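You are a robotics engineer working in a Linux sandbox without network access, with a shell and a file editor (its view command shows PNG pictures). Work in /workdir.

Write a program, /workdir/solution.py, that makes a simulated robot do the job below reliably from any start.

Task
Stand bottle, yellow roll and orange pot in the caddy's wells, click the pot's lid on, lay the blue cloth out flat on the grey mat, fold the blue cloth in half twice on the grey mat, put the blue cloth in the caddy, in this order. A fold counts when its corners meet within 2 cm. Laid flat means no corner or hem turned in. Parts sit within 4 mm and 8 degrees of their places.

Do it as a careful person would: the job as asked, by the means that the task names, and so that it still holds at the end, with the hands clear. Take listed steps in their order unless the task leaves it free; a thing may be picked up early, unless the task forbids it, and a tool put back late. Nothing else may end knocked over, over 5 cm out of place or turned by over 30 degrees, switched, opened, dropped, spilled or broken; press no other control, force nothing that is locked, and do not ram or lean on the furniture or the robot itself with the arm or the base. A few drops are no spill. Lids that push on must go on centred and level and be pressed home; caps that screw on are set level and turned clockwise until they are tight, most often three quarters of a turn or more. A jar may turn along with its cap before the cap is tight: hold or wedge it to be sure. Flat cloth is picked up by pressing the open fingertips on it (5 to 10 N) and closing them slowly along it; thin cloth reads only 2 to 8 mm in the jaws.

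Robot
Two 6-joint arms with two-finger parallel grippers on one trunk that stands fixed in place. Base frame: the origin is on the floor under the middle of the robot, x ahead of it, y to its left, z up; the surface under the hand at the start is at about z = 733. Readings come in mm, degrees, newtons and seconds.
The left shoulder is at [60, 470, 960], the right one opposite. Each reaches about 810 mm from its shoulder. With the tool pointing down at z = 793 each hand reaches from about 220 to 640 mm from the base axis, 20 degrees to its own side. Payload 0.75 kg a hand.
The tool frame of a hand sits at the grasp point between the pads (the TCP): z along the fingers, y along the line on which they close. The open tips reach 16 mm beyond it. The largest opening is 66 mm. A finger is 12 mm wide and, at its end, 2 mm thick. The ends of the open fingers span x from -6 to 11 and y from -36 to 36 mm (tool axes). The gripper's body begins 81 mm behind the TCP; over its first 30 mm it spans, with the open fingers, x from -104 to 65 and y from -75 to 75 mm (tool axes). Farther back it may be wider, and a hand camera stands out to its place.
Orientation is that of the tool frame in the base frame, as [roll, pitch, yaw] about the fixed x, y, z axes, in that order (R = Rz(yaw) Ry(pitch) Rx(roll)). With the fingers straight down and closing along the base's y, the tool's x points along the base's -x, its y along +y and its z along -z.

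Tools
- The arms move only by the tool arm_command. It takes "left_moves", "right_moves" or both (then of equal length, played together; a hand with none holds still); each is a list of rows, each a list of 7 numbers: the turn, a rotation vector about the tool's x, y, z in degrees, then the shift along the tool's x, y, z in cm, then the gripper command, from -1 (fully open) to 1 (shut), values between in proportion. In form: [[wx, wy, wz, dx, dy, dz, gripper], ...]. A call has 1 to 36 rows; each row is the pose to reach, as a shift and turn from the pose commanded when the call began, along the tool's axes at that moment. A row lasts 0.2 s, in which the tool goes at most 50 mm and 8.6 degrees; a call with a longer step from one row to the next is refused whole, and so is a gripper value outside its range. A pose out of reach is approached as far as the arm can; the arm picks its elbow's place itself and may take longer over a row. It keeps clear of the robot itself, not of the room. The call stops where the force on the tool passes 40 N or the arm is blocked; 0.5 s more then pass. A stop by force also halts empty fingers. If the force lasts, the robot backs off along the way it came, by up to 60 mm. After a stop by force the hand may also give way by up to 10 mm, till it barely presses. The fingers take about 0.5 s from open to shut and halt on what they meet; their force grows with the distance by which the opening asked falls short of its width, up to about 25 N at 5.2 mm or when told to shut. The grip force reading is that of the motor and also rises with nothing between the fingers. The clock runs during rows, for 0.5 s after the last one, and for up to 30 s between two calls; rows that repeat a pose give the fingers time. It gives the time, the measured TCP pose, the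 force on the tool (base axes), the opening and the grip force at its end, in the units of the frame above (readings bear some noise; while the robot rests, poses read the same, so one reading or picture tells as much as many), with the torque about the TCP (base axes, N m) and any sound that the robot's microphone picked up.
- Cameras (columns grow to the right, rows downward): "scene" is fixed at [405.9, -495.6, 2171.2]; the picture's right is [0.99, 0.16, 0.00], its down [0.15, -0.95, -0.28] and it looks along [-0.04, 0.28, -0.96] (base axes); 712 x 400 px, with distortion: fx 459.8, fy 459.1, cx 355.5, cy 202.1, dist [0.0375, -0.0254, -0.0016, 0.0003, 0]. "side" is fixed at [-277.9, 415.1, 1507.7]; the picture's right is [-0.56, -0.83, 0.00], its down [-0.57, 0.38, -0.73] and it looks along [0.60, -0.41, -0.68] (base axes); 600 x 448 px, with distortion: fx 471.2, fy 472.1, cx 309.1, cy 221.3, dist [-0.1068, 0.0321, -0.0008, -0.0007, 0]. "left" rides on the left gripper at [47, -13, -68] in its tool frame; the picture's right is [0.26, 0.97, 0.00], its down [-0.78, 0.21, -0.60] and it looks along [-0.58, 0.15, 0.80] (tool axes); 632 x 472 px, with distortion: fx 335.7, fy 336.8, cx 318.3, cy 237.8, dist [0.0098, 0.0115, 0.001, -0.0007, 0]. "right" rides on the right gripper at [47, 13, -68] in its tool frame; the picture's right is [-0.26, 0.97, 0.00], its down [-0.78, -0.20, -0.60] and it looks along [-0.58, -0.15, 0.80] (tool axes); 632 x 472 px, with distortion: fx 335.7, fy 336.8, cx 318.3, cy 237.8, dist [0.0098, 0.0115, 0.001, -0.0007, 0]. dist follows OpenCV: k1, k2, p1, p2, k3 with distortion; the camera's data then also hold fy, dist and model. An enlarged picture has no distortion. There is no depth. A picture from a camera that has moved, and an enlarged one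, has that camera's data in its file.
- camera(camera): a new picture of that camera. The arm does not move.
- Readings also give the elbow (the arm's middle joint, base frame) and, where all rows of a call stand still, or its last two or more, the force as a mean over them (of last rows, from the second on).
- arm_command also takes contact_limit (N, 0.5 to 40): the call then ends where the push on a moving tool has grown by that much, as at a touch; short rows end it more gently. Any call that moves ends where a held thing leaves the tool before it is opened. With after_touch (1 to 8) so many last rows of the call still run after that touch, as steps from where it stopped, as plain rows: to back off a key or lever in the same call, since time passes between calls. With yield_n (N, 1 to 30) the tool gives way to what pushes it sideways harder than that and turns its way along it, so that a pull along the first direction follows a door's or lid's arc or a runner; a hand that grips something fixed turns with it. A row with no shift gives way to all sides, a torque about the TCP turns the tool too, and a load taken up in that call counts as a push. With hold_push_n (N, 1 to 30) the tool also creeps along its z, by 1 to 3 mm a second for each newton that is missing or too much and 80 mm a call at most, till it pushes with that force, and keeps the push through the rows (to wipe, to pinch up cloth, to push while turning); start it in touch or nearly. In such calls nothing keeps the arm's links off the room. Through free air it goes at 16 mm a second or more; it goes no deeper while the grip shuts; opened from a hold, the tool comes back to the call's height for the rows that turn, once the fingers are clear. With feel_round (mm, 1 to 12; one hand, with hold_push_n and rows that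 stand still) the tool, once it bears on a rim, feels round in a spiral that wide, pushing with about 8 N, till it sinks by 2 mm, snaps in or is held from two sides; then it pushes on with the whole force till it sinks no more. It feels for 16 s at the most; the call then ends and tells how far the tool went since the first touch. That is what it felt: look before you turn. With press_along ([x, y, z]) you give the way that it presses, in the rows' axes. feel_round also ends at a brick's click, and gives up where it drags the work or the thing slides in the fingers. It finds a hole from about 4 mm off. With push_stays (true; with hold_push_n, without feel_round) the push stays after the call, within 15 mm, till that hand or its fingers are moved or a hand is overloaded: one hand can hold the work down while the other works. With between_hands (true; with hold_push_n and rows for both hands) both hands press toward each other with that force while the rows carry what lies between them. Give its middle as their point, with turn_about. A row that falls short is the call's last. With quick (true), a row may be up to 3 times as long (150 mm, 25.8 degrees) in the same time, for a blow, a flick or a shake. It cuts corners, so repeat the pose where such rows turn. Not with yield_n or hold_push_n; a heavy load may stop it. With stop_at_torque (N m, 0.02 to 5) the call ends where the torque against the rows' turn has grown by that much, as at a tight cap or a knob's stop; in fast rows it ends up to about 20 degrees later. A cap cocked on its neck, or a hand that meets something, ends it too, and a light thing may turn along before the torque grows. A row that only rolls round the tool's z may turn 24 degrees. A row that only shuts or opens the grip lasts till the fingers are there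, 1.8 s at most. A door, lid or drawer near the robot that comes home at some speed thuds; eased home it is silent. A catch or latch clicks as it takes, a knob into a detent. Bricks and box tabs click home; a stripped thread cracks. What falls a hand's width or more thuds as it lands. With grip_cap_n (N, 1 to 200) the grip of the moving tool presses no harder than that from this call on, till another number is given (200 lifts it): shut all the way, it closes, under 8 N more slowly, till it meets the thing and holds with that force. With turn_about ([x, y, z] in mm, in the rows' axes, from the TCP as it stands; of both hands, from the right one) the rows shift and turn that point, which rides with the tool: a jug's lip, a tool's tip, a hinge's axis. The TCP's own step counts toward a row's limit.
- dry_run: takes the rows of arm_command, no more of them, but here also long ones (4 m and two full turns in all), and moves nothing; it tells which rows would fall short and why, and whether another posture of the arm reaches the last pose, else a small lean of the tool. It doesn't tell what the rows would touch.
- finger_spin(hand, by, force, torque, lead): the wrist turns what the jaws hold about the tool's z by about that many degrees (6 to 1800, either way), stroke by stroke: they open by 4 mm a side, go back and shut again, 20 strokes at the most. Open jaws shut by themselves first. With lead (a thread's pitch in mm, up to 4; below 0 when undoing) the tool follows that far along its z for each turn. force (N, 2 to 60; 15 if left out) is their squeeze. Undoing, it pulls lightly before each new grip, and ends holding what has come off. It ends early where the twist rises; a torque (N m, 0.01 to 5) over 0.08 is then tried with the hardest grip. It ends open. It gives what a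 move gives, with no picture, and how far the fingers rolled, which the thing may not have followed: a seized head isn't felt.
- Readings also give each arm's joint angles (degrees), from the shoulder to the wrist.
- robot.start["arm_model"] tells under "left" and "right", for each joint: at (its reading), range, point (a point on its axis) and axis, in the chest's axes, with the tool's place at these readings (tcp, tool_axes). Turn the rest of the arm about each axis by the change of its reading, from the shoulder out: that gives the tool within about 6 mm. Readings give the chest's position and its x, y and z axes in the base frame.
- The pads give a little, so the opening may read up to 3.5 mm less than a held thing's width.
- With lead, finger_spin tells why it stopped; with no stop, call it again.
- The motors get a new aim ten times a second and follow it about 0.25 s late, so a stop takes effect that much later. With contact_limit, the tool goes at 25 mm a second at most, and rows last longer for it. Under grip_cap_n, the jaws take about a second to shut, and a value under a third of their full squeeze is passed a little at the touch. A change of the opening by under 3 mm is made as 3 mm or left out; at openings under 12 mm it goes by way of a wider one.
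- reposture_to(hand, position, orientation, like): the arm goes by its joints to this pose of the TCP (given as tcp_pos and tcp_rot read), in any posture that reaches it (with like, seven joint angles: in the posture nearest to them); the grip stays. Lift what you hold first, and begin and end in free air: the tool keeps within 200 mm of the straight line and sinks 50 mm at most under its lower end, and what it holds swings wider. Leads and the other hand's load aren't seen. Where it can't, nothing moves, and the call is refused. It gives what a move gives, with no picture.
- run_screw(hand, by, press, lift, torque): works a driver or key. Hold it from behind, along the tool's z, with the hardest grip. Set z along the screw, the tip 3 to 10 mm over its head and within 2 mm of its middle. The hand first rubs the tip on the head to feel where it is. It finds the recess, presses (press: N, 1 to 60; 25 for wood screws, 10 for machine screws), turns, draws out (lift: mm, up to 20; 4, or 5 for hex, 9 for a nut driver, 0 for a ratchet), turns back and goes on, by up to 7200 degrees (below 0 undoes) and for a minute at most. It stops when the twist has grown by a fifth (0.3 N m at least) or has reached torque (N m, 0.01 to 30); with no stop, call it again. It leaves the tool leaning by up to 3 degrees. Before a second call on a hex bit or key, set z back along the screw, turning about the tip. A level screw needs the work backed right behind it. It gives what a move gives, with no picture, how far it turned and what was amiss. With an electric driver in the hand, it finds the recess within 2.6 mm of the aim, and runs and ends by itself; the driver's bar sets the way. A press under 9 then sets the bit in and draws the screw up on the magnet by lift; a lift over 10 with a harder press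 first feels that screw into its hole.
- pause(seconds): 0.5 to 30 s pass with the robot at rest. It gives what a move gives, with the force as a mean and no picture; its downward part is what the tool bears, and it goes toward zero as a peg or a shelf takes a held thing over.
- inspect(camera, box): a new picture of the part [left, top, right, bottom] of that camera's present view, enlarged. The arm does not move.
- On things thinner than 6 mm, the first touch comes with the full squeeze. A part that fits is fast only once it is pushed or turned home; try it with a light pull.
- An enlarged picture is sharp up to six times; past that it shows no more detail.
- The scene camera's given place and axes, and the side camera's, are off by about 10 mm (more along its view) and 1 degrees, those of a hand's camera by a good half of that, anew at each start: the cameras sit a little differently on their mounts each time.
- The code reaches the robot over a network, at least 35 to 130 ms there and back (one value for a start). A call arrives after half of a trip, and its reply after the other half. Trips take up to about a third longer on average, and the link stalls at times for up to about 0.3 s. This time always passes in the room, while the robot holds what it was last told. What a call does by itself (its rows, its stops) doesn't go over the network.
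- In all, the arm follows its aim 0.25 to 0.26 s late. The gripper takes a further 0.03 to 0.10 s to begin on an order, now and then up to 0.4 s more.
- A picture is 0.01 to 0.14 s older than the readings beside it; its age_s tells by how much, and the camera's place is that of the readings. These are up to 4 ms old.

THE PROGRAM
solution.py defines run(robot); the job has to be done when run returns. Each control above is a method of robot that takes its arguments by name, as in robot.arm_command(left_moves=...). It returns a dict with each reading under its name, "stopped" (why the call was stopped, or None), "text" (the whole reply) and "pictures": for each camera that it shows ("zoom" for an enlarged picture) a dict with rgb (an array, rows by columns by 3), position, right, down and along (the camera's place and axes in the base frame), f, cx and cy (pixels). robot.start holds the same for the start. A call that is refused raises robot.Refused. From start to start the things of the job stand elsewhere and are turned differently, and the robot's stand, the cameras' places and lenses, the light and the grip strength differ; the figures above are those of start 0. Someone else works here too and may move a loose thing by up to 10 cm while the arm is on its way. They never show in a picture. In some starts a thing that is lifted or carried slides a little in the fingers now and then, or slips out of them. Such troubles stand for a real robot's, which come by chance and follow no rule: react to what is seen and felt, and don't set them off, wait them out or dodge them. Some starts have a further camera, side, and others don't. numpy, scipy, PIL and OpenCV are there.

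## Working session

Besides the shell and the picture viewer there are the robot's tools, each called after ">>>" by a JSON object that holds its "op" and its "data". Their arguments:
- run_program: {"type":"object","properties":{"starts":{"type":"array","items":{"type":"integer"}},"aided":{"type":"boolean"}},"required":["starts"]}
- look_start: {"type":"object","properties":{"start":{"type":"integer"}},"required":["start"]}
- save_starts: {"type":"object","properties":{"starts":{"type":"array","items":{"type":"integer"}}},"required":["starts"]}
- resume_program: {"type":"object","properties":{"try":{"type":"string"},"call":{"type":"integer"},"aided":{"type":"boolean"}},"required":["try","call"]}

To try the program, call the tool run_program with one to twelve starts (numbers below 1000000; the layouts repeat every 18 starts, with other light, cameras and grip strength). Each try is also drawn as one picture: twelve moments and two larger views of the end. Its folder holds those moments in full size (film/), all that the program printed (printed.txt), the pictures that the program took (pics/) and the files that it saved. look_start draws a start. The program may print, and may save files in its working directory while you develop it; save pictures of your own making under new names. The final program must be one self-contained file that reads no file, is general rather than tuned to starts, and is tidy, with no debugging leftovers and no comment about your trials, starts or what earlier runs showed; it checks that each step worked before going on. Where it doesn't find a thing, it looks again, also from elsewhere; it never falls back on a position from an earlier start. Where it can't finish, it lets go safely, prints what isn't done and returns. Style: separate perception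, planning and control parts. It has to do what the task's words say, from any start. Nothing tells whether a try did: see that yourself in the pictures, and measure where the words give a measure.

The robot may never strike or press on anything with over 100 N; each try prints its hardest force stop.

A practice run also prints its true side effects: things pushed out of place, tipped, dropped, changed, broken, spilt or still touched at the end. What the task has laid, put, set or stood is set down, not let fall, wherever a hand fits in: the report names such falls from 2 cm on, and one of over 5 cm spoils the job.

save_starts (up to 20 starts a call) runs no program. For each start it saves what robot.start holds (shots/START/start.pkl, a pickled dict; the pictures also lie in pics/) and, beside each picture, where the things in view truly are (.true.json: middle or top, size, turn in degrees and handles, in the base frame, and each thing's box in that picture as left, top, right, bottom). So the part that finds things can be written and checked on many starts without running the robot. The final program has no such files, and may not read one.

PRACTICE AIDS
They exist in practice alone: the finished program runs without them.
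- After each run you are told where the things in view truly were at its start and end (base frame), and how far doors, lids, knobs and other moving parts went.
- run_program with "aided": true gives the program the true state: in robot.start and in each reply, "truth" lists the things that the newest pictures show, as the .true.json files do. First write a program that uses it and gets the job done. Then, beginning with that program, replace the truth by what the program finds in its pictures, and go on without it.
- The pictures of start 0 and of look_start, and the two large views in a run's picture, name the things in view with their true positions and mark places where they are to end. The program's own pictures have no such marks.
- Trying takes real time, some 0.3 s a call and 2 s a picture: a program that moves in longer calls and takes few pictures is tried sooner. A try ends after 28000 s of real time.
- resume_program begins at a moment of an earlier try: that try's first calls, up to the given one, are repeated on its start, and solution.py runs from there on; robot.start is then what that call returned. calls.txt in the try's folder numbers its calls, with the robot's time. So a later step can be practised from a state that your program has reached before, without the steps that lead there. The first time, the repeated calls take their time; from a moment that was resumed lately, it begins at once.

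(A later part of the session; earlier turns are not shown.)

```bash
cd /workdir && ls && wc -l src/* && cat src/00_head.py src/10_geometry.py
```

```text
build.py
dev
last.sh
montage.py
pics
runs
shots
solution.py
src
start0
   31 src/00_head.py
  206 src/10_geometry.py
  176 src/20_views.py
   49 src/22_colour.py
  170 src/25_calibration.py
  185 src/27_parts.py
  158 src/40_planning.py
  206 src/50_control.py
   62 src/60_setup.py
  243 src/70_parts.py
 1486 total
"""Pack the cleaning caddy.

The bottle, the roll and the pot are stood in their wells, the lid is clicked on,
and the cloth is spread on the mat, folded twice and laid in the caddy's tray.
Lengths are in mm, angles in degrees, forces in N.
"""
import itertools
import math

import cv2
import numpy as np
from scipy import ndimage
from scipy.optimize import least_squares
from scipy.spatial.transform import Rotation

TABLE_Z = 730.0
MAT_Z = 733.0
MAT_SIDE = 370.0
TIP_REACH = 16.0
TIPS = np.array([1.1, 0.0, TIP_REACH])
PADS = np.array([1.1, 0.0, 8.0])
FULL_OPENING = 66.0
# Cuts through a finger, in tool axes: z, least and greatest x, least and greatest distance from the jaw's face.
FINGER_SECTIONS = ((TIP_REACH, -4, 6.2, 0, 2), (1, -9.3, 9.1, 0.5, 9.5), (-14, -14.5, 12, 1, 17),
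                   (-30, -20.5, 15, 2, 23), (-45, -26, 18, 3, 28))


class Failure(Exception):
    """A step that could not be done."""


# =============================================================================
# Geometry
# =============================================================================

UP = np.array([0.0, 0.0, 1.0])
FINGERS_DOWN = np.diag([-1.0, 1.0, -1.0])


def norm(v):
    return float(np.linalg.norm(v))


def unit(v):
    v = np.asarray(v, float)
    return v / max(norm(v), 1e-9)


def wrap(angle):
    return (angle + 180.0) % 360.0 - 180.0


def bearing(v):
    return math.degrees(math.atan2(v[1], v[0]))


def heading(angle):
    return np.array([math.cos(math.radians(angle)), math.sin(math.radians(angle))])


def left_of(v):
    return np.array([-v[1], v[0]])


def at_height(xy, z):
    """One point or an array of points of the plan, put at height z."""
    xy = np.asarray(xy, float)[..., :2]
    return np.concatenate([xy, np.broadcast_to(z, xy.shape[:-1])[..., None]], -1)


def rotation(vector):
    """Rotation matrix of a rotation vector in degrees."""
    return cv2.Rodrigues(np.radians(np.asarray(vector, float)))[0]


def rotation_vector(matrix):
    return Rotation.from_matrix(matrix).as_rotvec(degrees=True)


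def swing(start, end):
    """The least rotation that takes one direction to another."""
    axis = np.cross(start, end)
    return rotation(unit(axis) * math.degrees(math.atan2(norm(axis), np.dot(start, end))))


def tilt(pose):
    return math.degrees(math.acos(np.clip(pose[2, 2], -1, 1)))


def frame(position=(0, 0, 0), axes=None):
    pose = np.eye(4)
    pose[:3, 3] = position
    if axes is not None:
        pose[:3, :3] = axes
    return pose


def inverse(pose):
    return frame(-pose[:3, :3].T @ pose[:3, 3], pose[:3, :3].T)


def apply(pose, points):
    return np.asarray(points, float) @ pose[:3, :3].T + pose[:3, 3]


def shifted(pose, shift):
    return frame(pose[:3, 3] + shift, pose[:3, :3])


def nudged(pose, change):
    """The pose shifted by change[:3] and turned in place by change[3:]."""
    return frame(pose[:3, 3] + change[:3], rotation(change[3:]) @ pose[:3, :3])


def plan_pose(xy, yaw, z=0.0):
    return frame(at_height(xy, z), rotation(yaw * UP))


def hand_pose(position, yaw, lean=(0.0, 0.0)):
    """Fingers down and turned by yaw, then swung by |lean| degrees to point along lean."""
    return frame(position, rotation([lean[1], -lean[0], 0.0]) @ rotation(yaw * UP) @ FINGERS_DOWN)


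def yaw_and_lean(pose):
    """The inverse of hand_pose."""
    along = pose[:3, 2]
    lean = unit(along[:2]) * math.degrees(math.atan2(norm(along[:2]), -along[2]))
    level = rotation([lean[1], -lean[0], 0.0]).T @ pose[:3, :3]
    return bearing(-level[:2, 0]), lean


def pose_gap(a, b):
    return norm(a[:3, 3] - b[:3, 3]), norm(rotation_vector(a[:3, :3].T @ b[:3, :3]))


def blend(a, b, share):
    turn = rotation(share * rotation_vector(b[:3, :3] @ a[:3, :3].T))
    return frame(a[:3, 3] + share * (b[:3, 3] - a[:3, 3]), turn @ a[:3, :3])


def rectangle(half_x, half_y):
    return np.array([[half_x, half_y], [-half_x, half_y], [-half_x, -half_y], [half_x, -half_y]], float)


def plan_grid(low, high, step):
    """Points of the plan; the first index runs along x, the second along y."""
    return np.stack(np.meshgrid(np.arange(low[0], high[0], step), np.arange(low[1], high[1], step), indexing="ij"), -1)


def box_points(xs, ys, zs, step):
    axes = [np.linspace(low, high, 1 + math.ceil(abs(high - low) / step)) for low, high in (xs, ys, zs)]
    return np.array(list(itertools.product(*axes)))


class Kinematics:
    """One arm's joint chain, with the offsets by which its motors misread it."""

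    JOINTS = [0, 1, 3, 4, 5, 6]

    def __init__(self, model, chest):
        self.rest = np.array(model["at"], float)[self.JOINTS]
        self.limits = np.array(model["range"], float)[self.JOINTS]
        self.points = apply(chest, model["point"])[self.JOINTS]
        self.axes = np.array([unit(chest[:3, :3] @ model["axis"][j]) for j in self.JOINTS])
        tool_axes = Rotation.from_matrix(np.array(model["tool_axes"]).T).as_matrix()
        self.tool = chest @ frame(model["tcp"], tool_axes)
        self.shoulder, self.elbow, self.wrist = self.points[[1, 2, 4]]
        self.upper = norm(self.elbow - self.shoulder)
        self.fore = norm(self.wrist - self.elbow)
        self.hand = norm(self.tool[:3, 3] - self.wrist)
        self.rest_angles = self._link_angles(self.tool)
        self.signs = np.array([np.sign(self.axes[0, 2]), 1, 1,
                               np.sign(self.axes[3] @ (self.wrist - self.elbow)), 1,
                               np.sign(self.axes[5] @ self.tool[:3, 2])])
        self.joint_offsets = np.zeros(6)
        self.base_offset = np.zeros(3)

    def forward(self, joints):
        pose = np.eye(4)
        for axis, point, angle in zip(self.axes, self.points, joints - self.rest):
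            turn = rotation(axis * angle)
            pose = pose @ frame(point - turn @ point, turn)
        return pose @ self.tool

    def _link_angles(self, pose):
        """Azimuth, shoulder, elbow, forearm roll, wrist bend and tool roll, elbow up."""
        reach = pose[:3, 3] - self.hand * pose[:3, 2] - self.shoulder
        span = min(norm(reach), self.upper + self.fore - 1e-6)
        azimuth = bearing(reach)
        rise = math.degrees(math.atan2(reach[2], norm(reach[:2])))
        opening = math.degrees(math.acos(np.clip(
            (self.upper ** 2 + span ** 2 - self.fore ** 2) / (2 * self.upper * span), -1, 1)))
        bend = 180 - math.degrees(math.acos(np.clip(
            (self.upper ** 2 + self.fore ** 2 - span ** 2) / (2 * self.upper * self.fore), -1, 1)))
        forearm = rotation(azimuth * UP) @ rotation([0, bend - rise - opening, 0])
        wrist = forearm.T @ pose[:3, :3]
        along = wrist[:, 2]
        roll = math.degrees(math.atan2(along[1], -along[2]))
        pitch = math.degrees(math.acos(np.clip(along[0], -1, 1)))
        if abs(roll) > 110:
            roll, pitch = wrap(roll + 180), -pitch
        rest = (rotation([roll, 0, 0]) @ rotation([0, pitch, 0])).T @ wrist
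        spin = math.degrees(math.atan2(rest[2, 1], rest[1, 1]))
        return np.array([azimuth, -rise - opening, bend, roll, pitch, spin])

    def solve(self, pose):
        """Joint angles that truly put the tool at the pose."""
        angles = self._link_angles(shifted(pose, -self.base_offset))
        return wrap(self.rest + self.signs * (angles - self.rest_angles))

    def shoulder_to_wrist(self, pose):
        return pose[:3, 3] - self.hand * pose[:3, 2] - self.base_offset - self.shoulder

    def slack(self, pose):
        """How far the wrist is from the stretched arm's length, in mm."""
        return self.upper + self.fore - norm(self.shoulder_to_wrist(pose))

    def reaches(self, pose, slack=10.0):
        if self.slack(pose) < slack:
            return False
        joints = self.solve(pose) - self.joint_offsets
        return bool(np.all(joints > self.limits[:, 0] + 4) and np.all(joints < self.limits[:, 1] - 4))

    def azimuth(self, point):
        return bearing(np.asarray(point)[:2] - self.shoulder[:2])

    def true_pose(self, read_pose, joints):
        drift = self.forward(joints + self.joint_offsets) @ inverse(self.forward(joints))
        return shifted(drift @ read_pose, self.base_offset)

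    def motor_pose(self, pose, lead=0.0):
        """The pose to command for the given true one, with the joints led on by some degrees."""
        joints = self.solve(pose)
        drift = self.forward(joints - self.joint_offsets + lead) @ inverse(self.forward(joints))
        return drift @ shifted(pose, -self.base_offset)
```

```bash
cd /workdir && cat src/20_views.py src/22_colour.py src/27_parts.py
```

```text
# =============================================================================
# Perception: pictures and edge fitting
# =============================================================================

def given_pose(picture):
    axes = np.array([picture["right"], picture["down"], picture["along"]], float).T
    return frame(picture["position"], Rotation.from_matrix(axes).as_matrix())


class View:
    """A picture together with the best known pose of its camera."""

    def __init__(self, picture, pose=None):
        self.rgb = np.asarray(picture["rgb"])[..., :3].astype(np.float32)
        self.focal = np.array([picture["f"], picture.get("fy", picture["f"])], float)
        self.centre = np.array([picture["cx"], picture["cy"]], float)
        self.distortion = np.array(picture.get("dist", np.zeros(5)), float)
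        self.pose = given_pose(picture) if pose is None else pose
        self.size = np.array(self.rgb.shape[1::-1])
        self.hidden = np.zeros(self.rgb.shape[:2], np.uint8)
        self.fields = {}

    @property
    def eye(self):
        return self.pose[:3, 3]

    def project(self, points, pose=None):
        """Pixels of points; those behind or far beside the camera land outside the picture."""
        pose = self.pose if pose is None else pose
        local = (np.asarray(points, float) - pose[:3, 3]) @ pose[:3, :3]
        depth = np.maximum(local[..., 2], 1.0)
        x, y = local[..., 0] / depth, local[..., 1] / depth
        k1, k2, p1, p2, k3 = self.distortion
        r2 = np.minimum(x * x + y * y, 2.0)
        gain = 1 + r2 * (k1 + r2 * (k2 + r2 * k3))
        xy = np.clip(x * y, -1, 1)
        bent = np.stack([x * gain + 2 * p1 * xy + p2 * (r2 + 2 * np.minimum(x * x, 2)),
                         y * gain + 2 * p2 * xy + p1 * (r2 + 2 * np.minimum(y * y, 2))], -1)
        return bent * self.focal + self.centre

    def rays(self, pixels):
        pixels = np.asarray(pixels, float)
        flat = ((pixels - self.centre) / self.focal).reshape(-1, 1, 2)
        straight = cv2.undistortPoints(flat, np.eye(3), self.distortion).reshape(pixels.shape)
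        return at_height(straight, 1.0) @ self.pose[:3, :3].T

    def on_plane(self, pixels, z):
        """Where the pixels' rays meet the level plane at height z, in the plan."""
        rays = self.rays(pixels)
        return self.eye[:2] + rays[..., :2] * ((z - self.eye[2]) / np.minimum(rays[..., 2:], -1e-3))

    def pixel_size(self, point):
        """Millimetres per pixel at the point's distance."""
        return float((np.asarray(point) - self.eye) @ self.pose[:3, 2]) / self.focal[0]

    def inside(self, pixels, border=1):
        return np.all((pixels >= border) & (pixels <= self.size - 1 - border), -1)

    def shows(self, pixels):
        return self.inside(pixels) & (sample(self.hidden, pixels, order=0) == 0)

    def hide(self, points, margin=0.0):
        """Mark what lies behind the hull of the points as unseen."""
        points = np.asarray(points, float)
        points = points[(points - self.eye) @ self.pose[:3, 2] > 5]
        if len(points) >= 3:
            hull = cv2.convexHull(np.clip(self.project(points), -8000, 8000).astype(np.int32))
            cv2.fillConvexPoly(self.hidden, hull, 1)
            if margin:
                cv2.polylines(self.hidden, [hull], True, 1, max(1, int(2 * margin)))


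def sample(image, pixels, order=1):
    pixels = np.asarray(pixels, float)
    rows, columns = np.atleast_1d(pixels[..., 1]), np.atleast_1d(pixels[..., 0])
    values = ndimage.map_coordinates(image, [rows, columns], order=order, mode="nearest")
    return values.reshape(pixels.shape[:-1])


def plan_image(view, field, low, high, step, z, unseen=0.0):
    """The field as it shows on a level plane, and the points of the plan that it is taken at."""
    grid = plan_grid(low, high, step)
    pixels = view.project(at_height(grid, z))
    return np.where(view.shows(pixels), sample(field, pixels), unseen).astype(np.float32), grid


class Outline:
    """Model points on edges, each with the edge's direction and a step towards its outer side."""

    def __init__(self, points, along, outward):
        self.points, self.along, self.outward = (np.asarray(a, float) for a in (points, along, outward))

    @staticmethod
    def line(start, end, outward, count):
        start, end = np.asarray(start, float), np.asarray(end, float)
        share = (np.arange(count)[:, None] + 1.0) / (count + 1)
        return Outline(start + share * (end - start), np.tile(unit(end - start), (count, 1)),
                       np.tile(unit(outward), (count, 1)))

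    @staticmethod
    def polygon(corners, z, count):
        """The sides of a level polygon whose corners run anticlockwise."""
        return Outline.join([Outline.line(at_height(a, z), at_height(b, z), at_height(-left_of(b - a), 0), count)
                             for a, b in zip(corners, np.roll(corners, -1, 0))])

    @staticmethod
    def arc(radius, z, start, end, count, outward=(1, 0)):
        """An arc about the z axis; its outer side lies so far away from the axis and so far up."""
        angles = np.radians(np.linspace(start, end, count))
        radial = np.stack([np.cos(angles), np.sin(angles), 0 * angles], 1)
        return Outline(radius * radial + z * UP, np.cross(UP, radial), outward[0] * radial + outward[1] * UP)

    @staticmethod
    def circle(centre, radius, count):
        return Outline.arc(radius, 0, 0, 360 - 360 / count, count).moved(frame(centre))

    @staticmethod
    def join(parts):
        return Outline(*(np.concatenate([getattr(p, name) for p in parts])
                         for name in ("points", "along", "outward")))

    def moved(self, pose):
        turn = pose[:3, :3].T
        return Outline(apply(pose, self.points), self.along @ turn, self.outward @ turn)

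    def only(self, keep):
        return Outline(self.points[keep], self.along[keep], self.outward[keep])


class Matches:
    """Where a picture shows the points of an outline: the steepest drop of a field near each."""

    def __init__(self, view, field, outline, reach, least_step, pose=None, either_way=False):
        pixels = view.project(outline.points, pose)
        along = view.project(outline.points + 0.2 * outline.along, pose) - pixels
        outward = view.project(outline.points + 0.2 * outline.outward, pose) - pixels
        normals = np.stack([-along[:, 1], along[:, 0]], 1)
        normals /= np.maximum(np.linalg.norm(normals, axis=1, keepdims=True), 1e-9)
        normals *= np.where((normals * outward).sum(1) < 0, -1, 1)[:, None]
        offsets = np.arange(-reach - 2.5, reach + 2.51, 0.5)
        probes = pixels[:, None] + normals[:, None] * offsets[:, None]
        profile, seen = sample(field, probes), view.shows(probes)
        steps = profile[:, :-6] - profile[:, 6:]
        steps = (np.abs(steps) if either_way else steps) * (seen[:, :-6] & seen[:, 6:])
        offsets = offsets[3:-3]
        nearness = 1 - 0.35 * (offsets / (reach + 1)) ** 2
        best = (steps * nearness)[:, 2:-2].argmax(1) + 2
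        rows = np.arange(len(best))
        around = np.stack([steps[rows, best + k] for k in range(-2, 3)], 1)
        weights = np.maximum(around - around.min(1, keepdims=True), 0) + 1e-9
        found = offsets[best] + 0.5 * (weights @ np.arange(-2, 3)) / weights.sum(1)
        self.visible = view.shows(pixels)
        self.keep = self.visible & (steps[rows, best] > least_step)
        self.view, self.normals = view, normals[self.keep]
        self.pixels = (pixels + normals * found[:, None])[self.keep]

    def errors(self, points, pose=None):
        """Pixel distances of the outline's points, placed anew, from the edges found."""
        return ((self.view.project(points[self.keep], pose) - self.pixels) * self.normals).sum(1)


def robust_fit(errors, start, prior, spread, scale):
    """Parameters that shrink the pixel errors, outliers aside, while staying near their prior."""
    def residuals(x):
        e = errors(x) / scale
        return np.concatenate([np.sign(e) * np.sqrt(np.log1p(e * e)), (x - prior) / spread])
    origin = np.asarray(start, float)
    fit = least_squares(lambda step: residuals(origin + step - 1), np.ones(len(origin)),
                        diff_step=1e-4, max_nfev=25, xtol=1e-4, ftol=1e-4)
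    return origin + fit.x - 1


def log_brightness(view):
    return np.log(view.rgb.mean(2) + 4.0)


# =============================================================================
# Perception: colours
# =============================================================================

# Hue, the hue's tolerance, and the saturation that counts in full.
TINTS = {"orange": (22, 17, 0.5), "yellow": (49, 17, 0.5), "green": (145, 55, 0.3), "blue": (210, 32, 0.45)}


def balanced(view):
    """The picture scaled so that its bright, nearly neutral surfaces are white (1, 1, 1)."""
    if "balanced" not in view.fields:
        pixels = view.rgb[::4, ::4].reshape(-1, 3)
        top, low = pixels.max(1), pixels.min(1)
        neutral = pixels[(top - low < 0.22 * top) & (top < 252) & (top > 45)]
        if len(neutral) < 100:
            neutral = np.full((1, 3), 200.0)
        level = neutral.mean(1)
        bright = neutral[level >= np.percentile(level, 60)]
        cast = np.median(bright / bright.mean(1, keepdims=True), 0)
        smooth = cv2.GaussianBlur(view.rgb, (0, 0), 0.7)
        view.fields["balanced"] = (smooth / (cast * np.percentile(pixels.mean(1), 97))).astype(np.float32)
    return view.fields["balanced"]


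def coloured(view):
    image = balanced(view)
    return image.max(2) - image.min(2) > 0.25 * image.max(2) + 0.03


def colour_field(view, colour):
    """An image that is higher by about 1 on things of the colour than beside them."""
    if colour not in view.fields:
        image = balanced(view)
        saturation = (image.max(2) - image.min(2)) / (image.max(2) + 0.04)
        plain = np.clip((0.42 - saturation) / 0.15, 0, 1)
        if colour == "black":
            field = -plain * np.log(image.mean(2) + 0.02) / 0.5
        elif colour == "white":
            field = (plain * np.log(image.mean(2) + 0.02) - 1.5 * (1 - plain)) / 0.4
        elif colour == "shade":
            field = -log_brightness(view) / 0.4
        else:
            hue, tolerance, full = TINTS[colour]
            off = np.abs(wrap(cv2.cvtColor(image, cv2.COLOR_RGB2HSV)[..., 0] - hue))
            field = np.clip(2.5 - 2.5 * off / tolerance, 0, 1) * np.clip(saturation / full, 0, 1)
        view.fields[colour] = field.astype(np.float32)
    return view.fields[colour]


# =============================================================================
# Perception: bottle, roll, pot, lid and caddy
# =============================================================================

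class Band:
    """A stretch of one colour on a round part; with a top, the part's end face belongs to it."""

    def __init__(self, colour, radius, low, high, top_radius=None):
        self.colour, self.radius, self.low, self.high, self.top_radius = colour, radius, low, high, top_radius

    def outline(self, eye):
        """The band's borders as they show from the eye, in the part's own frame."""
        facing = bearing(eye)
        half = math.degrees(math.acos(min(self.radius / max(norm(eye[:2]), 1e-6), 0.999)))
        if self.colour == "white" and half < 35:
            return Outline.arc(self.radius, self.high, facing - 120, facing + 120, 24)
        near, far = (facing - 0.9 * half, facing + 0.9 * half), (facing + half, facing + 360 - half)
        if self.top_radius and eye[2] > self.high:
            pieces = [Outline.arc(self.top_radius, self.high, *far, 24, (1, 0.5))]
        else:
            pieces = [] if self.colour == "white" else [Outline.arc(self.radius, self.high, *near, 12, (-0.5, 1))]
        pieces.append(Outline.arc(self.radius, self.low, *near, 14, (0.7, -0.7)))
        for angle in (facing - half, facing + half):
            side = self.radius * heading(angle)
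            pieces.append(Outline.line(at_height(side, self.low), at_height(side, self.high), at_height(side, 0),
                                       int((self.high - self.low) / 3)))
        return Outline.join(pieces)


class Part:
    """A round part. Its frame sits in the middle of its foot, with z along its axis."""

    def __init__(self, name, radius, height, grip_height, grip_width, bands, well=None):
        self.name, self.radius, self.height, self.bands, self.well = name, radius, height, bands, well
        self.grip_height, self.grip_width = grip_height, grip_width

    def outlines(self, pose, eye):
        return [(band.colour, band.outline(apply(inverse(pose), eye))) for band in self.bands]

    def hull(self, pose):
        return apply(pose, np.concatenate([Outline.arc(self.radius, z, 0, 345, 24).points for z in (0, self.height)]))


BOTTLE = Part("bottle", 20, 104, 58, 40, well=(-71.0, 98.0),
              bands=[Band("blue", 11.7, 86.5, 104, 11.5), Band("white", 20, 1, 75)])
ROLL = Part("roll", 14, 85, 60, 28, well=(77.0, 98.0), bands=[
    Band("yellow", 14, 67.3, 85, 12.8), Band("yellow", 14, 1.2, 37)])
POT = Part("pot", 26, 60, 48, 52, well=(6.0, 98.0), bands=[Band("orange", 26, 0.7, 60, 25.7)])
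LID = Part("lid", 27, 27, 21, 22, well=POT.well, bands=[Band("black", 27, 7, 11, 26.5)])
PARTS = (BOTTLE, ROLL, POT, LID)

RIM_Z = 760.0
FLOOR_Z = 734.0
TRAY_CENTRE = np.array([0.0, -35.0])
TRAY_HALF = 95.0


def fit_outlines(view, outlines, pose, spread, reaches):
    """Move a thing till its outlines lie on the picture's edges; returns its pose and each one's share on edges."""
    x = np.zeros(6)
    scale = view.pixel_size(pose[:3, 3])
    for reach in reaches:
        pixels = max(reach / scale, 2.0)
        shapes = outlines(nudged(pose, x))
        matches = [Matches(view, colour_field(view, colour), shape.moved(nudged(pose, x)), pixels,
                           0.08 if colour == "white" else 0.25, either_way=colour == "white") for colour, shape in shapes]

        def errors(x):
            placed = nudged(pose, x)
            return np.concatenate([m.errors(apply(placed, shape.points)) for m, (_, shape) in zip(matches, shapes)])

        x = robust_fit(errors, x, 0, np.asarray(spread, float), max(pixels / 4, 0.8))
    pose, tolerance = nudged(pose, x), max(0.7 / scale, 1.6)
    return pose, [(np.abs(m.errors(apply(pose, shape.points))) < tolerance).sum() / max(m.visible.sum(), 0.4 * len(m.visible))
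                  for m, (_, shape) in zip(matches, shapes)]


def fit_part(view, part, pose, spread, reaches=(6, 3, 1.5)):
    return fit_outlines(view, lambda pose: part.outlines(pose, view.eye), pose, spread, reaches)


def best_placings(view, part, feet, axes, count=3):
    """Of many places for the part's foot and axis, the few that best match the picture."""
    band = part.bands[0]
    heads = view.project(feet + axes * (band.low + band.high) / 2)
    likely = view.inside(heads) & (sample(colour_field(view, band.colour), heads) > (1.7 if part is LID else 0.5))
    feet, axes = feet[likely], axes[likely]
    heights = ((view.eye - feet) * axes).sum(1)
    facing = view.eye - feet - heights[:, None] * axes
    distances = np.linalg.norm(facing, axis=1)
    facing /= distances[:, None]
    turns = np.stack([facing, np.cross(axes, facing), axes], 1)
    aspects = np.round(8 * band.radius / np.maximum(distances, band.radius)) + 10 * (heights > part.height)
    score = np.zeros(len(feet))
    for aspect in np.unique(aspects):
        alike, steps = aspects == aspect, []
        eye = np.array([np.median(distances[alike]), 0, np.median(heights[alike])])
        for colour, shape in part.outlines(np.eye(4), eye):
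            inner, outer = (view.project(feet[alike, None] + (shape.points + s * shape.outward) @ turns[alike])
                            for s in (-3.0, 3.0))
            field = colour_field(view, colour)
            step = sample(field, inner) - sample(field, outer)
            step = np.clip(4 * np.abs(step) if colour == "white" else step, 0, 0.7)
            steps.append(np.where(view.shows(inner) & view.shows(outer), step, 0.25).mean(1))
        score[alike] = np.average(steps, 0, [2.0, 1.0][:len(steps)])
    placings = []
    while len(placings) < count and score.max(initial=0) > 0.25:
        k = score.argmax()
        placings.append(frame(feet[k], turns[k].T))
        score[np.linalg.norm(feet - feet[k], axis=1) < 15] = 0
    return placings


def best_fit(view, part, poses, spread, least_share=0.58):
    """The pose, fitted from any of these, that shows best; the part's first band must show well."""
    fits = [fit_part(view, part, pose, spread) for pose in poses]
    fits = [(np.mean(shares), pose) for pose, shares in fits if shares[0] > least_share]
    return max(fits, key=lambda fit: fit[0], default=(0, None))[1]


def find_part(view, part, low, high, floor):
    """The pose of the part, standing within a box of the plan on ground of height floor(points); or None."""
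    places = plan_grid(low, high, 2.5).reshape(-1, 2)
    feet = at_height(places, floor(places))
    pose = best_fit(view, part, best_placings(view, part, feet, np.tile(UP, (len(feet), 1))), [8, 8, 0.4, 0.2, 0.2, 1])
    return None if pose is None else frame(pose[:3, 3])


def find_held(view, part, hand, expected):
    """The pose of a part between the fingers, where it may have slid and swung; or None."""
    spread = [3, 3, 4, 3, 3, 1]
    pose = best_fit(view, part, [expected], spread, 0.7)
    if pose is None:
        swings, heights, offsets = box_points((-80, 80), (part.grip_height - 12, part.height + 12), (-12, 12), 3).T
        axes = -np.stack([np.sin(np.radians(swings)), 0 * swings, np.cos(np.radians(swings))], 1)
        feet = PADS - heights[:, None] * axes + offsets[:, None] * np.cross(axes, [0, 1, 0])
        placings = best_placings(view, part, apply(hand, feet), axes @ hand[:3, :3].T, 8)
        pose = best_fit(view, part, [expected] + placings, spread, 0.45)
    return pose


class Caddy:
    """The caddy's frame sits in the middle of its underside, with the wells at its +y end."""

    def __init__(self, pose):
        self.pose = pose

    def point(self, xy, z=FLOOR_Z):
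        return apply(self.pose, at_height(xy, z - TABLE_Z))

    def seat(self, part):
        """Where the part's foot is when it is home."""
        return self.point(part.well, FLOOR_Z + (POT.height - 7 if part is LID else 0))

    def outlines(self, pose, eye):
        eye, rim = apply(inverse(pose), eye), RIM_Z - TABLE_Z
        hollows = [Outline.circle(at_height(part.well, rim), part.radius + 1.2, 40) for part in PARTS[:3]]
        hollows.append(Outline.polygon(TRAY_CENTRE + rectangle(TRAY_HALF, TRAY_HALF), rim, 24))
        sides = [Outline.polygon(TRAY_CENTRE + rectangle(TRAY_HALF + 3, TRAY_HALF + 3), z, 24) for z in (rim, 0)]
        sides += [Outline.polygon([0, 98] + rectangle(95, 34), z, 16) for z in (4, 0)]
        seen = [side.only((((eye - side.points) * side.outward).sum(1) > 0) == (k % 2 == 1))
                for k, side in enumerate(sides)]
        border = Outline.join(seen)
        return [("shade", Outline.join(hollows)), ("green", border.only(np.abs(border.points[:, 1] - 63.5) > 1))]

    def fitted(self, view, reaches=(5, 2.5, 1.5)):
        """The caddy as the picture shows it, and how well it fits."""
        pose, shares = fit_outlines(view, lambda pose: self.outlines(pose, view.eye), self.pose,
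                                    [10, 10, 1.0, 0.1, 0.1, 3], reaches)
        return Caddy(pose), np.average(shares, weights=(2, 1))


def find_caddy(view, low, high):
    """The caddy within a box of the plan, or None."""
    green, grid = plan_image(view, colour_field(view, "green"), low, high, 2.0, 745.0)
    labels, count = ndimage.label(ndimage.binary_opening(green > 0.6, iterations=2))
    if not count:
        return None
    blob = grid[labels == 1 + np.bincount(labels.ravel())[1:].argmax()]
    centre, _, angle = cv2.minAreaRect(blob.astype(np.float32))
    fits = [Caddy(plan_pose(centre, angle + turn, TABLE_Z)).fitted(view, (14, 7, 3, 1.5)) for turn in (0, 90, 180, 270)]
    caddy, share = max(fits, key=lambda fit: fit[1])
    return caddy if share > 0.45 else None
```

```bash
cd /workdir && cat src/25_calibration.py src/40_planning.py
```

```text
# =============================================================================
# Perception: the mat as a gauge for cameras and arms
# =============================================================================

class Mat:
    def __init__(self, centre, yaw):
        self.centre, self.yaw = np.asarray(centre, float), float(yaw)
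        self.pose = plan_pose(self.centre, self.yaw)
        self.corners = apply(self.pose, at_height(rectangle(MAT_SIDE / 2, MAT_SIDE / 2), MAT_Z))

    def point(self, x, y):
        return apply(self.pose, [x, y, 0.0])[:2]

    def local(self, xy):
        return apply(inverse(self.pose), at_height(xy, 0.0))[..., :2]

    def floor(self, xy):
        """The height of the table or the mat at points of the plan."""
        return np.where(np.abs(self.local(xy)).max(-1) < MAT_SIDE / 2, MAT_Z, TABLE_Z)


MAT_OUTLINE = Outline.polygon(rectangle(MAT_SIDE / 2, MAT_SIDE / 2), MAT_Z - 0.5, 50)


def mat_field(view):
    """High on the grey mat and low on the white table; coloured things are hidden."""
    view.hidden |= cv2.dilate(coloured(view).astype(np.uint8), np.ones((5, 5), np.uint8))
    return -log_brightness(view)


def find_mat(view):
    """The mat in a fixed camera's picture: a square darker than the table along all its sides."""
    step, middle = 4.0, 72
    plan, grid = plan_image(view, log_brightness(view), (120, -560), (880, 560), step, MAT_Z, np.nan)
    plan = np.nan_to_num(plan, nan=float(np.nanmedian(plan)))
    best = (0.2, None)
    for yaw in np.arange(-44.0, 45.0, 2.0):
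        outline, contrasts = MAT_OUTLINE.moved(plan_pose((0, 0), yaw)), []
        for points, outward in zip(np.split(outline.points, 4), np.split(outline.outward, 4)):
            kernel = np.zeros((2 * middle + 1, 2 * middle + 1), np.float32)
            for sign in (1, -1):
                cells = np.round((points + 9 * sign * outward)[:, :2] / step).astype(int) + middle
                np.add.at(kernel, (cells[:, 0], cells[:, 1]), sign / len(cells))
            contrasts.append(cv2.filter2D(plan, -1, kernel, borderType=cv2.BORDER_REPLICATE))
        score = 0.8 * np.min(contrasts, 0) + 0.2 * np.mean(contrasts, 0)
        cell = np.unravel_index(score.argmax(), score.shape)
        if score[cell] > best[0]:
            best = (score[cell], Mat(grid[cell], yaw))
    return best[1]


def fit_fixed_camera(view, mat, mat_spread):
    """The camera's pose and the mat's place that fit the mat's edges; None if they don't."""
    field, given = mat_field(view), view.pose
    spread = np.array([10, 10, 12, 1, 1, 1, mat_spread, mat_spread, mat_spread / 10])
    x = np.zeros(9)

    def outline(x):
        return MAT_OUTLINE.moved(plan_pose(mat.centre + x[6:8], mat.yaw + x[8]))

    for reach in np.array([16, 8, 4, 2.5]) / min(1.0, view.pixel_size(at_height(mat.centre, MAT_Z))):
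        matches = Matches(view, field, outline(x), reach, 0.2, nudged(given, x[:6]))
        x = robust_fit(lambda x: matches.errors(outline(x).points, nudged(given, x[:6])),
                       x, 0, spread, reach / 5)
    if (np.abs(matches.errors(outline(x).points, nudged(given, x[:6]))) < 1).sum() < 110:
        return None
    return nudged(given, x[:6]), Mat(mat.centre + x[6:8], mat.yaw + x[8])


def finger_outline(opening):
    """The edges of both fingertips that the hand's camera sees against what lies beyond."""
    parts = []
    for side in (1, -1):
        front = np.array([6.2, side * opening / 2, TIP_REACH])
        back = np.array([-4.0, side * opening / 2, TIP_REACH])
        outer = front + [0, side * 1.6, 0]
        parts += [Outline.line(front, back, UP, 6),
                  Outline.line(back, back + [-10.2, side * 2.8, -30], [-1, -side, 0], 14),
                  Outline.line(outer, outer + [3.6, side * 9.9, -20], [1, 0, 0], 14)]
    return Outline.join(parts)


def hide_fingers(view, tool_pose, opening):
    for side in (1, -1):
        corners = [[x, side * (opening / 2 + y), z] for z, x0, x1, y0, y1 in FINGER_SECTIONS
                   for x in (x0, x1) for y in (y0, y1)]
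        view.hide(apply(tool_pose, corners), margin=0.012 * view.focal[0])


def fit_camera_mount(views, openings, mount):
    """The shift of the hand's camera on its mount, from where it sees the fingertips."""
    fields = [-log_brightness(view) for view in views]
    outlines = [finger_outline(opening) for opening in openings]
    field = cv2.GaussianBlur(np.mean(fields, 0), (0, 0), 2.0)
    outline, best = outlines[0], (-np.inf, None)
    for shift in itertools.product(np.arange(-16.0, 16.1, 1.6), repeat=2):
        shifts = at_height(np.tile(shift, (17, 1)), np.linspace(-18, 18, 17))[:, None]
        inner = views[0].project(outline.points - 1.2 * outline.outward - shifts, mount)
        outer = views[0].project(outline.points + 1.2 * outline.outward - shifts, mount)
        score = np.minimum(sample(field, inner) - sample(field, outer), 0.6).mean(1)
        if score.max() > best[0]:
            best = (score.max(), shifts[score.argmax(), 0])
    shift = best[1]
    for reach in (8, 4, 2.5):
        matches = [Matches(v, f, o, reach, 0.15, shifted(mount, shift)) for v, f, o in zip(views, fields, outlines)]
        shift = robust_fit(lambda x: np.concatenate([m.errors(o.points, shifted(mount, x))
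                                                     for m, o in zip(matches, outlines)]),
                           shift, 0, 20.0, reach / 5)
    return shifted(mount, shift)


class Glimpse:
    """A hand camera's picture of the mat, with the readings that go with it."""

    def __init__(self, view, read_pose, joints, opening):
        self.view, self.read_pose, self.joints, self.opening = view, read_pose, joints, opening


class ArmGauge:
    """Fits one arm's joint offsets, base offset and camera turn to its glimpses of the mat."""

    SPREAD = np.array([2, 2, 2, 4, 4, 4, 4, 4, 12, 0.6, 0.6, 0.6])

    def __init__(self, kinematics, mount, glimpses):
        self.kinematics, self.glimpses = kinematics, glimpses
        self.seen_mount = fit_camera_mount([g.view for g in glimpses], [g.opening for g in glimpses], mount)
        self.fields = [mat_field(g.view) for g in glimpses]
        for g in glimpses:
            g.view.pose = self.seen_mount
            hide_fingers(g.view, np.eye(4), g.opening)

    def adopt(self, x):
        """Set the arm's offsets; returns the camera's mount, turned about the fingertips."""
        self.kinematics.joint_offsets, self.kinematics.base_offset = x[:6].copy(), x[6:9].copy()
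        pivot = frame([0, 0, 8])
        return pivot @ frame(axes=rotation(x[9:])) @ inverse(pivot) @ self.seen_mount

    def cameras(self, x):
        mount = self.adopt(x)
        return [self.kinematics.true_pose(g.read_pose, g.joints) @ mount for g in self.glimpses]

    def match(self, x, outline, reach):
        self.matches = [Matches(g.view, field, outline, reach, 0.2, camera)
                        for g, field, camera in zip(self.glimpses, self.fields, self.cameras(x))]

    def errors(self, x, outline):
        return np.concatenate([m.errors(outline.points, c) for m, c in zip(self.matches, self.cameras(x))])


def fit_arms(gauges, mat):
    """Calibrate the arms together; returns their camera mounts, the mat and each arm's share of fitting edges."""
    count = len(ArmGauge.SPREAD)
    spread = np.concatenate([ArmGauge.SPREAD] * len(gauges) + [[30, 30, 2]])
    x = np.zeros(len(spread))

    def parts(x):
        outline = MAT_OUTLINE.moved(plan_pose(mat.centre + x[-3:-1], mat.yaw + x[-1]))
        return [(gauge, x[k * count:(k + 1) * count], outline) for k, gauge in enumerate(gauges)]

    for reach in (70, 45, 25, 12, 6, 4):
        for gauge, own, outline in parts(x):
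            gauge.match(own, outline, reach)
        x = robust_fit(lambda x: np.concatenate([g.errors(own, o) for g, own, o in parts(x)]),
                       x, 0, spread / 2.5, max(reach / 5, 1.5))
    shares = [(np.abs(g.errors(own, o)) < 2.5).sum() / max(1, sum(m.visible.sum() for m in g.matches))
              for g, own, o in parts(x)]
    mounts = [g.adopt(own) for g, own, _ in parts(x)]
    return mounts, Mat(mat.centre + x[-3:-1], mat.yaw + x[-1]), shares


# =============================================================================
# Planning: room for the hands
# =============================================================================

WALL_BEYOND_MAT = 35.0
HAND_BODY = np.concatenate([box_points((-104, 65), (-75, 75), (-81, -111), 30),
                            box_points((35, 85), (-38, 38), (-56, -81), 25)])


def finger_points(opening):
    return np.array([[x, side * (opening / 2 + y), z] for side in (1, -1)
                     for z, x0, x1, y0, y1 in FINGER_SECTIONS for x in (x0, x1) for y in (y0, y1)])


class Obstacles:
    """What stands on the table, as upright posts (x, y, radius, top), and the wall behind it."""

    def __init__(self, mat, posts=()):
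        self.mat, self.posts = mat, np.array([(0, 0, 0, 0), *posts], float)

    def clearance(self, points):
        beside = np.linalg.norm(points[:, None, :2] - self.posts[:, :2], axis=2) - self.posts[:, 2]
        wall = MAT_SIDE / 2 + WALL_BEYOND_MAT - self.mat.local(points)[:, 0]
        return min(np.maximum(beside, points[:, 2:] - self.posts[:, 3]).min(), wall.min())

    def hand_clearance(self, pose, opening):
        body = apply(pose, HAND_BODY)
        return min(self.clearance(np.concatenate([body, apply(pose, finger_points(opening))])),
                   body[:, 2].min() - MAT_Z)

    def top(self, xy, radius):
        """The highest thing within the radius of each point of the plan."""
        near = np.linalg.norm(xy[..., None, :] - self.posts[:, :2], axis=-1) < self.posts[:, 2] + radius
        return np.where(near, self.posts[:, 3], MAT_Z).max(-1, initial=MAT_Z)

    def low_way(self, start, goal, radius, leg=45.0):
        """Stops on a way from start to goal that passes over as little as it can, at the heights to clear."""
        share = np.linspace(0, 1, 17)[:, None]
        vias = np.concatenate([[[(start + goal[:2]) / 2]], plan_grid((270, -460), (620, 470), 25).reshape(-1, 1, 2)])
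        ways = np.concatenate([start + share[:-1] * (vias - start), vias + share * (goal[:2] - vias)], 1)
        steps = np.linalg.norm(np.diff(ways, axis=1, prepend=ways[:, :1]), axis=2)
        ends = np.minimum(np.linalg.norm(ways - start, axis=2), np.linalg.norm(ways - goal[:2], axis=2))
        tops = np.array([self.top(way, radius + np.minimum(3 + 0.5 * end, 22)[:, None]) for way, end in zip(ways, ends)])
        best = (steps * (1 + (tops - MAT_Z) / 6)).sum(1).argmin()
        gone, tops = np.cumsum(steps[best]), tops[best]
        tops[-1] = max(tops[-1], goal[2])
        stops = np.linspace(0, gone[-1], 2 + int(gone[-1] / leg))
        return np.array([[*(np.interp(stop, gone, ways[best, :, k]) for k in (0, 1)),
                          tops[np.abs(gone - stop) < stops[1] + 5].max()] for stop in stops])

    def free_spot(self, near, radius):
        """The nearest place where a part stands clear of all else, wholly on the mat or wholly off it."""
        spots = (near + plan_grid((-200, -200), (201, 201), 8)).reshape(-1, 2)
        local = self.mat.local(spots)
        free = (self.top(spots, radius + 30) == MAT_Z) & (np.abs(np.abs(local).max(1) - MAT_SIDE / 2) > radius + 4)
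        free &= (spots[:, 0] > 275) & (local[:, 0] < 120) & (np.abs(local[:, 1]) < 430)
        spot = spots[(np.linalg.norm(spots - near, axis=1) + 1000 * ~free).argmin()]
        return at_height(spot, self.mat.floor(spot))


def within_reach(arm, pose, slack=8.0):
    """The pose, drawn towards the shoulder if the arm is too short for it."""
    lack = slack - arm.kinematics.slack(pose)
    return shifted(pose, -max(lack, 0.0) * unit(arm.kinematics.shoulder_to_wrist(pose)))


# =============================================================================
# Planning: taking and placing the round parts
# =============================================================================

def part_opening(part):
    return min(part.grip_width + 24.0, FULL_OPENING)


def upright_grasp(part, foot, yaw, lean):
    pose = hand_pose(foot + part.grip_height * UP, yaw, lean * heading(yaw))
    return shifted(pose, -pose[:3, :3] @ PADS)


def best_yaw(arm, part, foot, lean, obstacles, opening, facing):
    """The cost and the yaw of the roomiest hold on the part standing at foot."""
    azimuth, best = arm.kinematics.azimuth(foot), (np.inf, None)
    for yaw in azimuth + np.arange(-150.0, 151.0, 10.0):
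        pose = upright_grasp(part, foot, yaw, lean)
        if arm.kinematics.reaches(pose) and arm.kinematics.reaches(shifted(pose, 40 * UP), 4):
            room = obstacles.hand_clearance(pose, opening)
            cost = 0.3 * max(0.0, 22 - room) ** 2 + 0.03 * abs(yaw - azimuth) + 0.08 * abs(wrap(yaw - facing))
            if room > 2 and cost < best[0]:
                best = (cost, yaw)
    return best


def plan_transfer(arm, part, foot, goal, obstacles, facing=None):
    """The hand's yaw for taking the part, its lean, and its yaw at the goal; None if the arm can't do it."""
    best, broadside = (np.inf, None), bearing(goal - foot) + 90
    for lean in (0, 6, 12, 18, 25, 32):
        if lean < best[0]:
            taking = best_yaw(arm, part, foot, lean, obstacles, part_opening(part), broadside)
            placing = best_yaw(arm, part, goal, lean, obstacles, part.grip_width + 10,
                               broadside if facing is None else facing)
            if lean + taking[0] + placing[0] < best[0]:
                best = (lean + taking[0] + placing[0], (taking[1], lean, placing[1]))
    return best[1]


def relay_spot(mat, obstacles):
    """A free place on the mat that both arms reach."""
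    spots = np.array([mat.point(x, y) for x, y in plan_grid((-140, -140), (0, 141), 10).reshape(-1, 2)])
    spots = spots[obstacles.top(spots, 75) == MAT_Z]
    if not len(spots):
        raise Failure("there is no room on the mat to pass a part from hand to hand")
    return at_height(spots[np.linalg.norm(spots - [335, 0], axis=1).argmin()], MAT_Z)


class Hold:
    """A part in a hand."""

    def __init__(self, arm, part, pose):
        self.arm, self.part, self.grip = arm, part, inverse(arm.pose) @ pose
        self.first_grip = self.grip

    @property
    def pose(self):
        return self.arm.pose @ self.grip

    @property
    def foot(self):
        return self.pose[:3, 3]

    @property
    def lost(self):
        return self.arm.opening < 0.4 * self.part.grip_width

    @property
    def loose(self):
        """Whether the part has slid or swung too far to be trusted."""
        swung = math.degrees(math.acos(min(1.0, self.grip[:3, 2] @ self.first_grip[:3, 2])))
        at_pads = [apply(inverse(grip), PADS) for grip in (self.grip, self.first_grip)]
        return swung > 12 or norm(at_pads[0][:2]) > 6 or at_pads[0][2] - at_pads[1][2] > 8

    def hand_for(self, foot, yaw):
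        """The hand's pose that has the part upright with its foot at the point."""
        axes = hand_pose(foot, yaw)[:3, :3]
        axes = swing(axes @ self.grip[:3, 2], UP) @ axes
        return frame(foot - axes @ self.grip[:3, 3], axes)


def righting_yaw(hold, spot, obstacles):
    """The yaw nearest to the present one at which the hand can stand its part on the spot."""
    arm = hold.arm
    now = yaw_and_lean(arm.aim)[0]
    for turn in sorted(range(-150, 151, 10), key=abs):
        pose = hold.hand_for(spot, now + turn)
        if arm.kinematics.reaches(pose) and obstacles.hand_clearance(pose, arm.opening + 20) > 4:
            return now + turn
    return now
```

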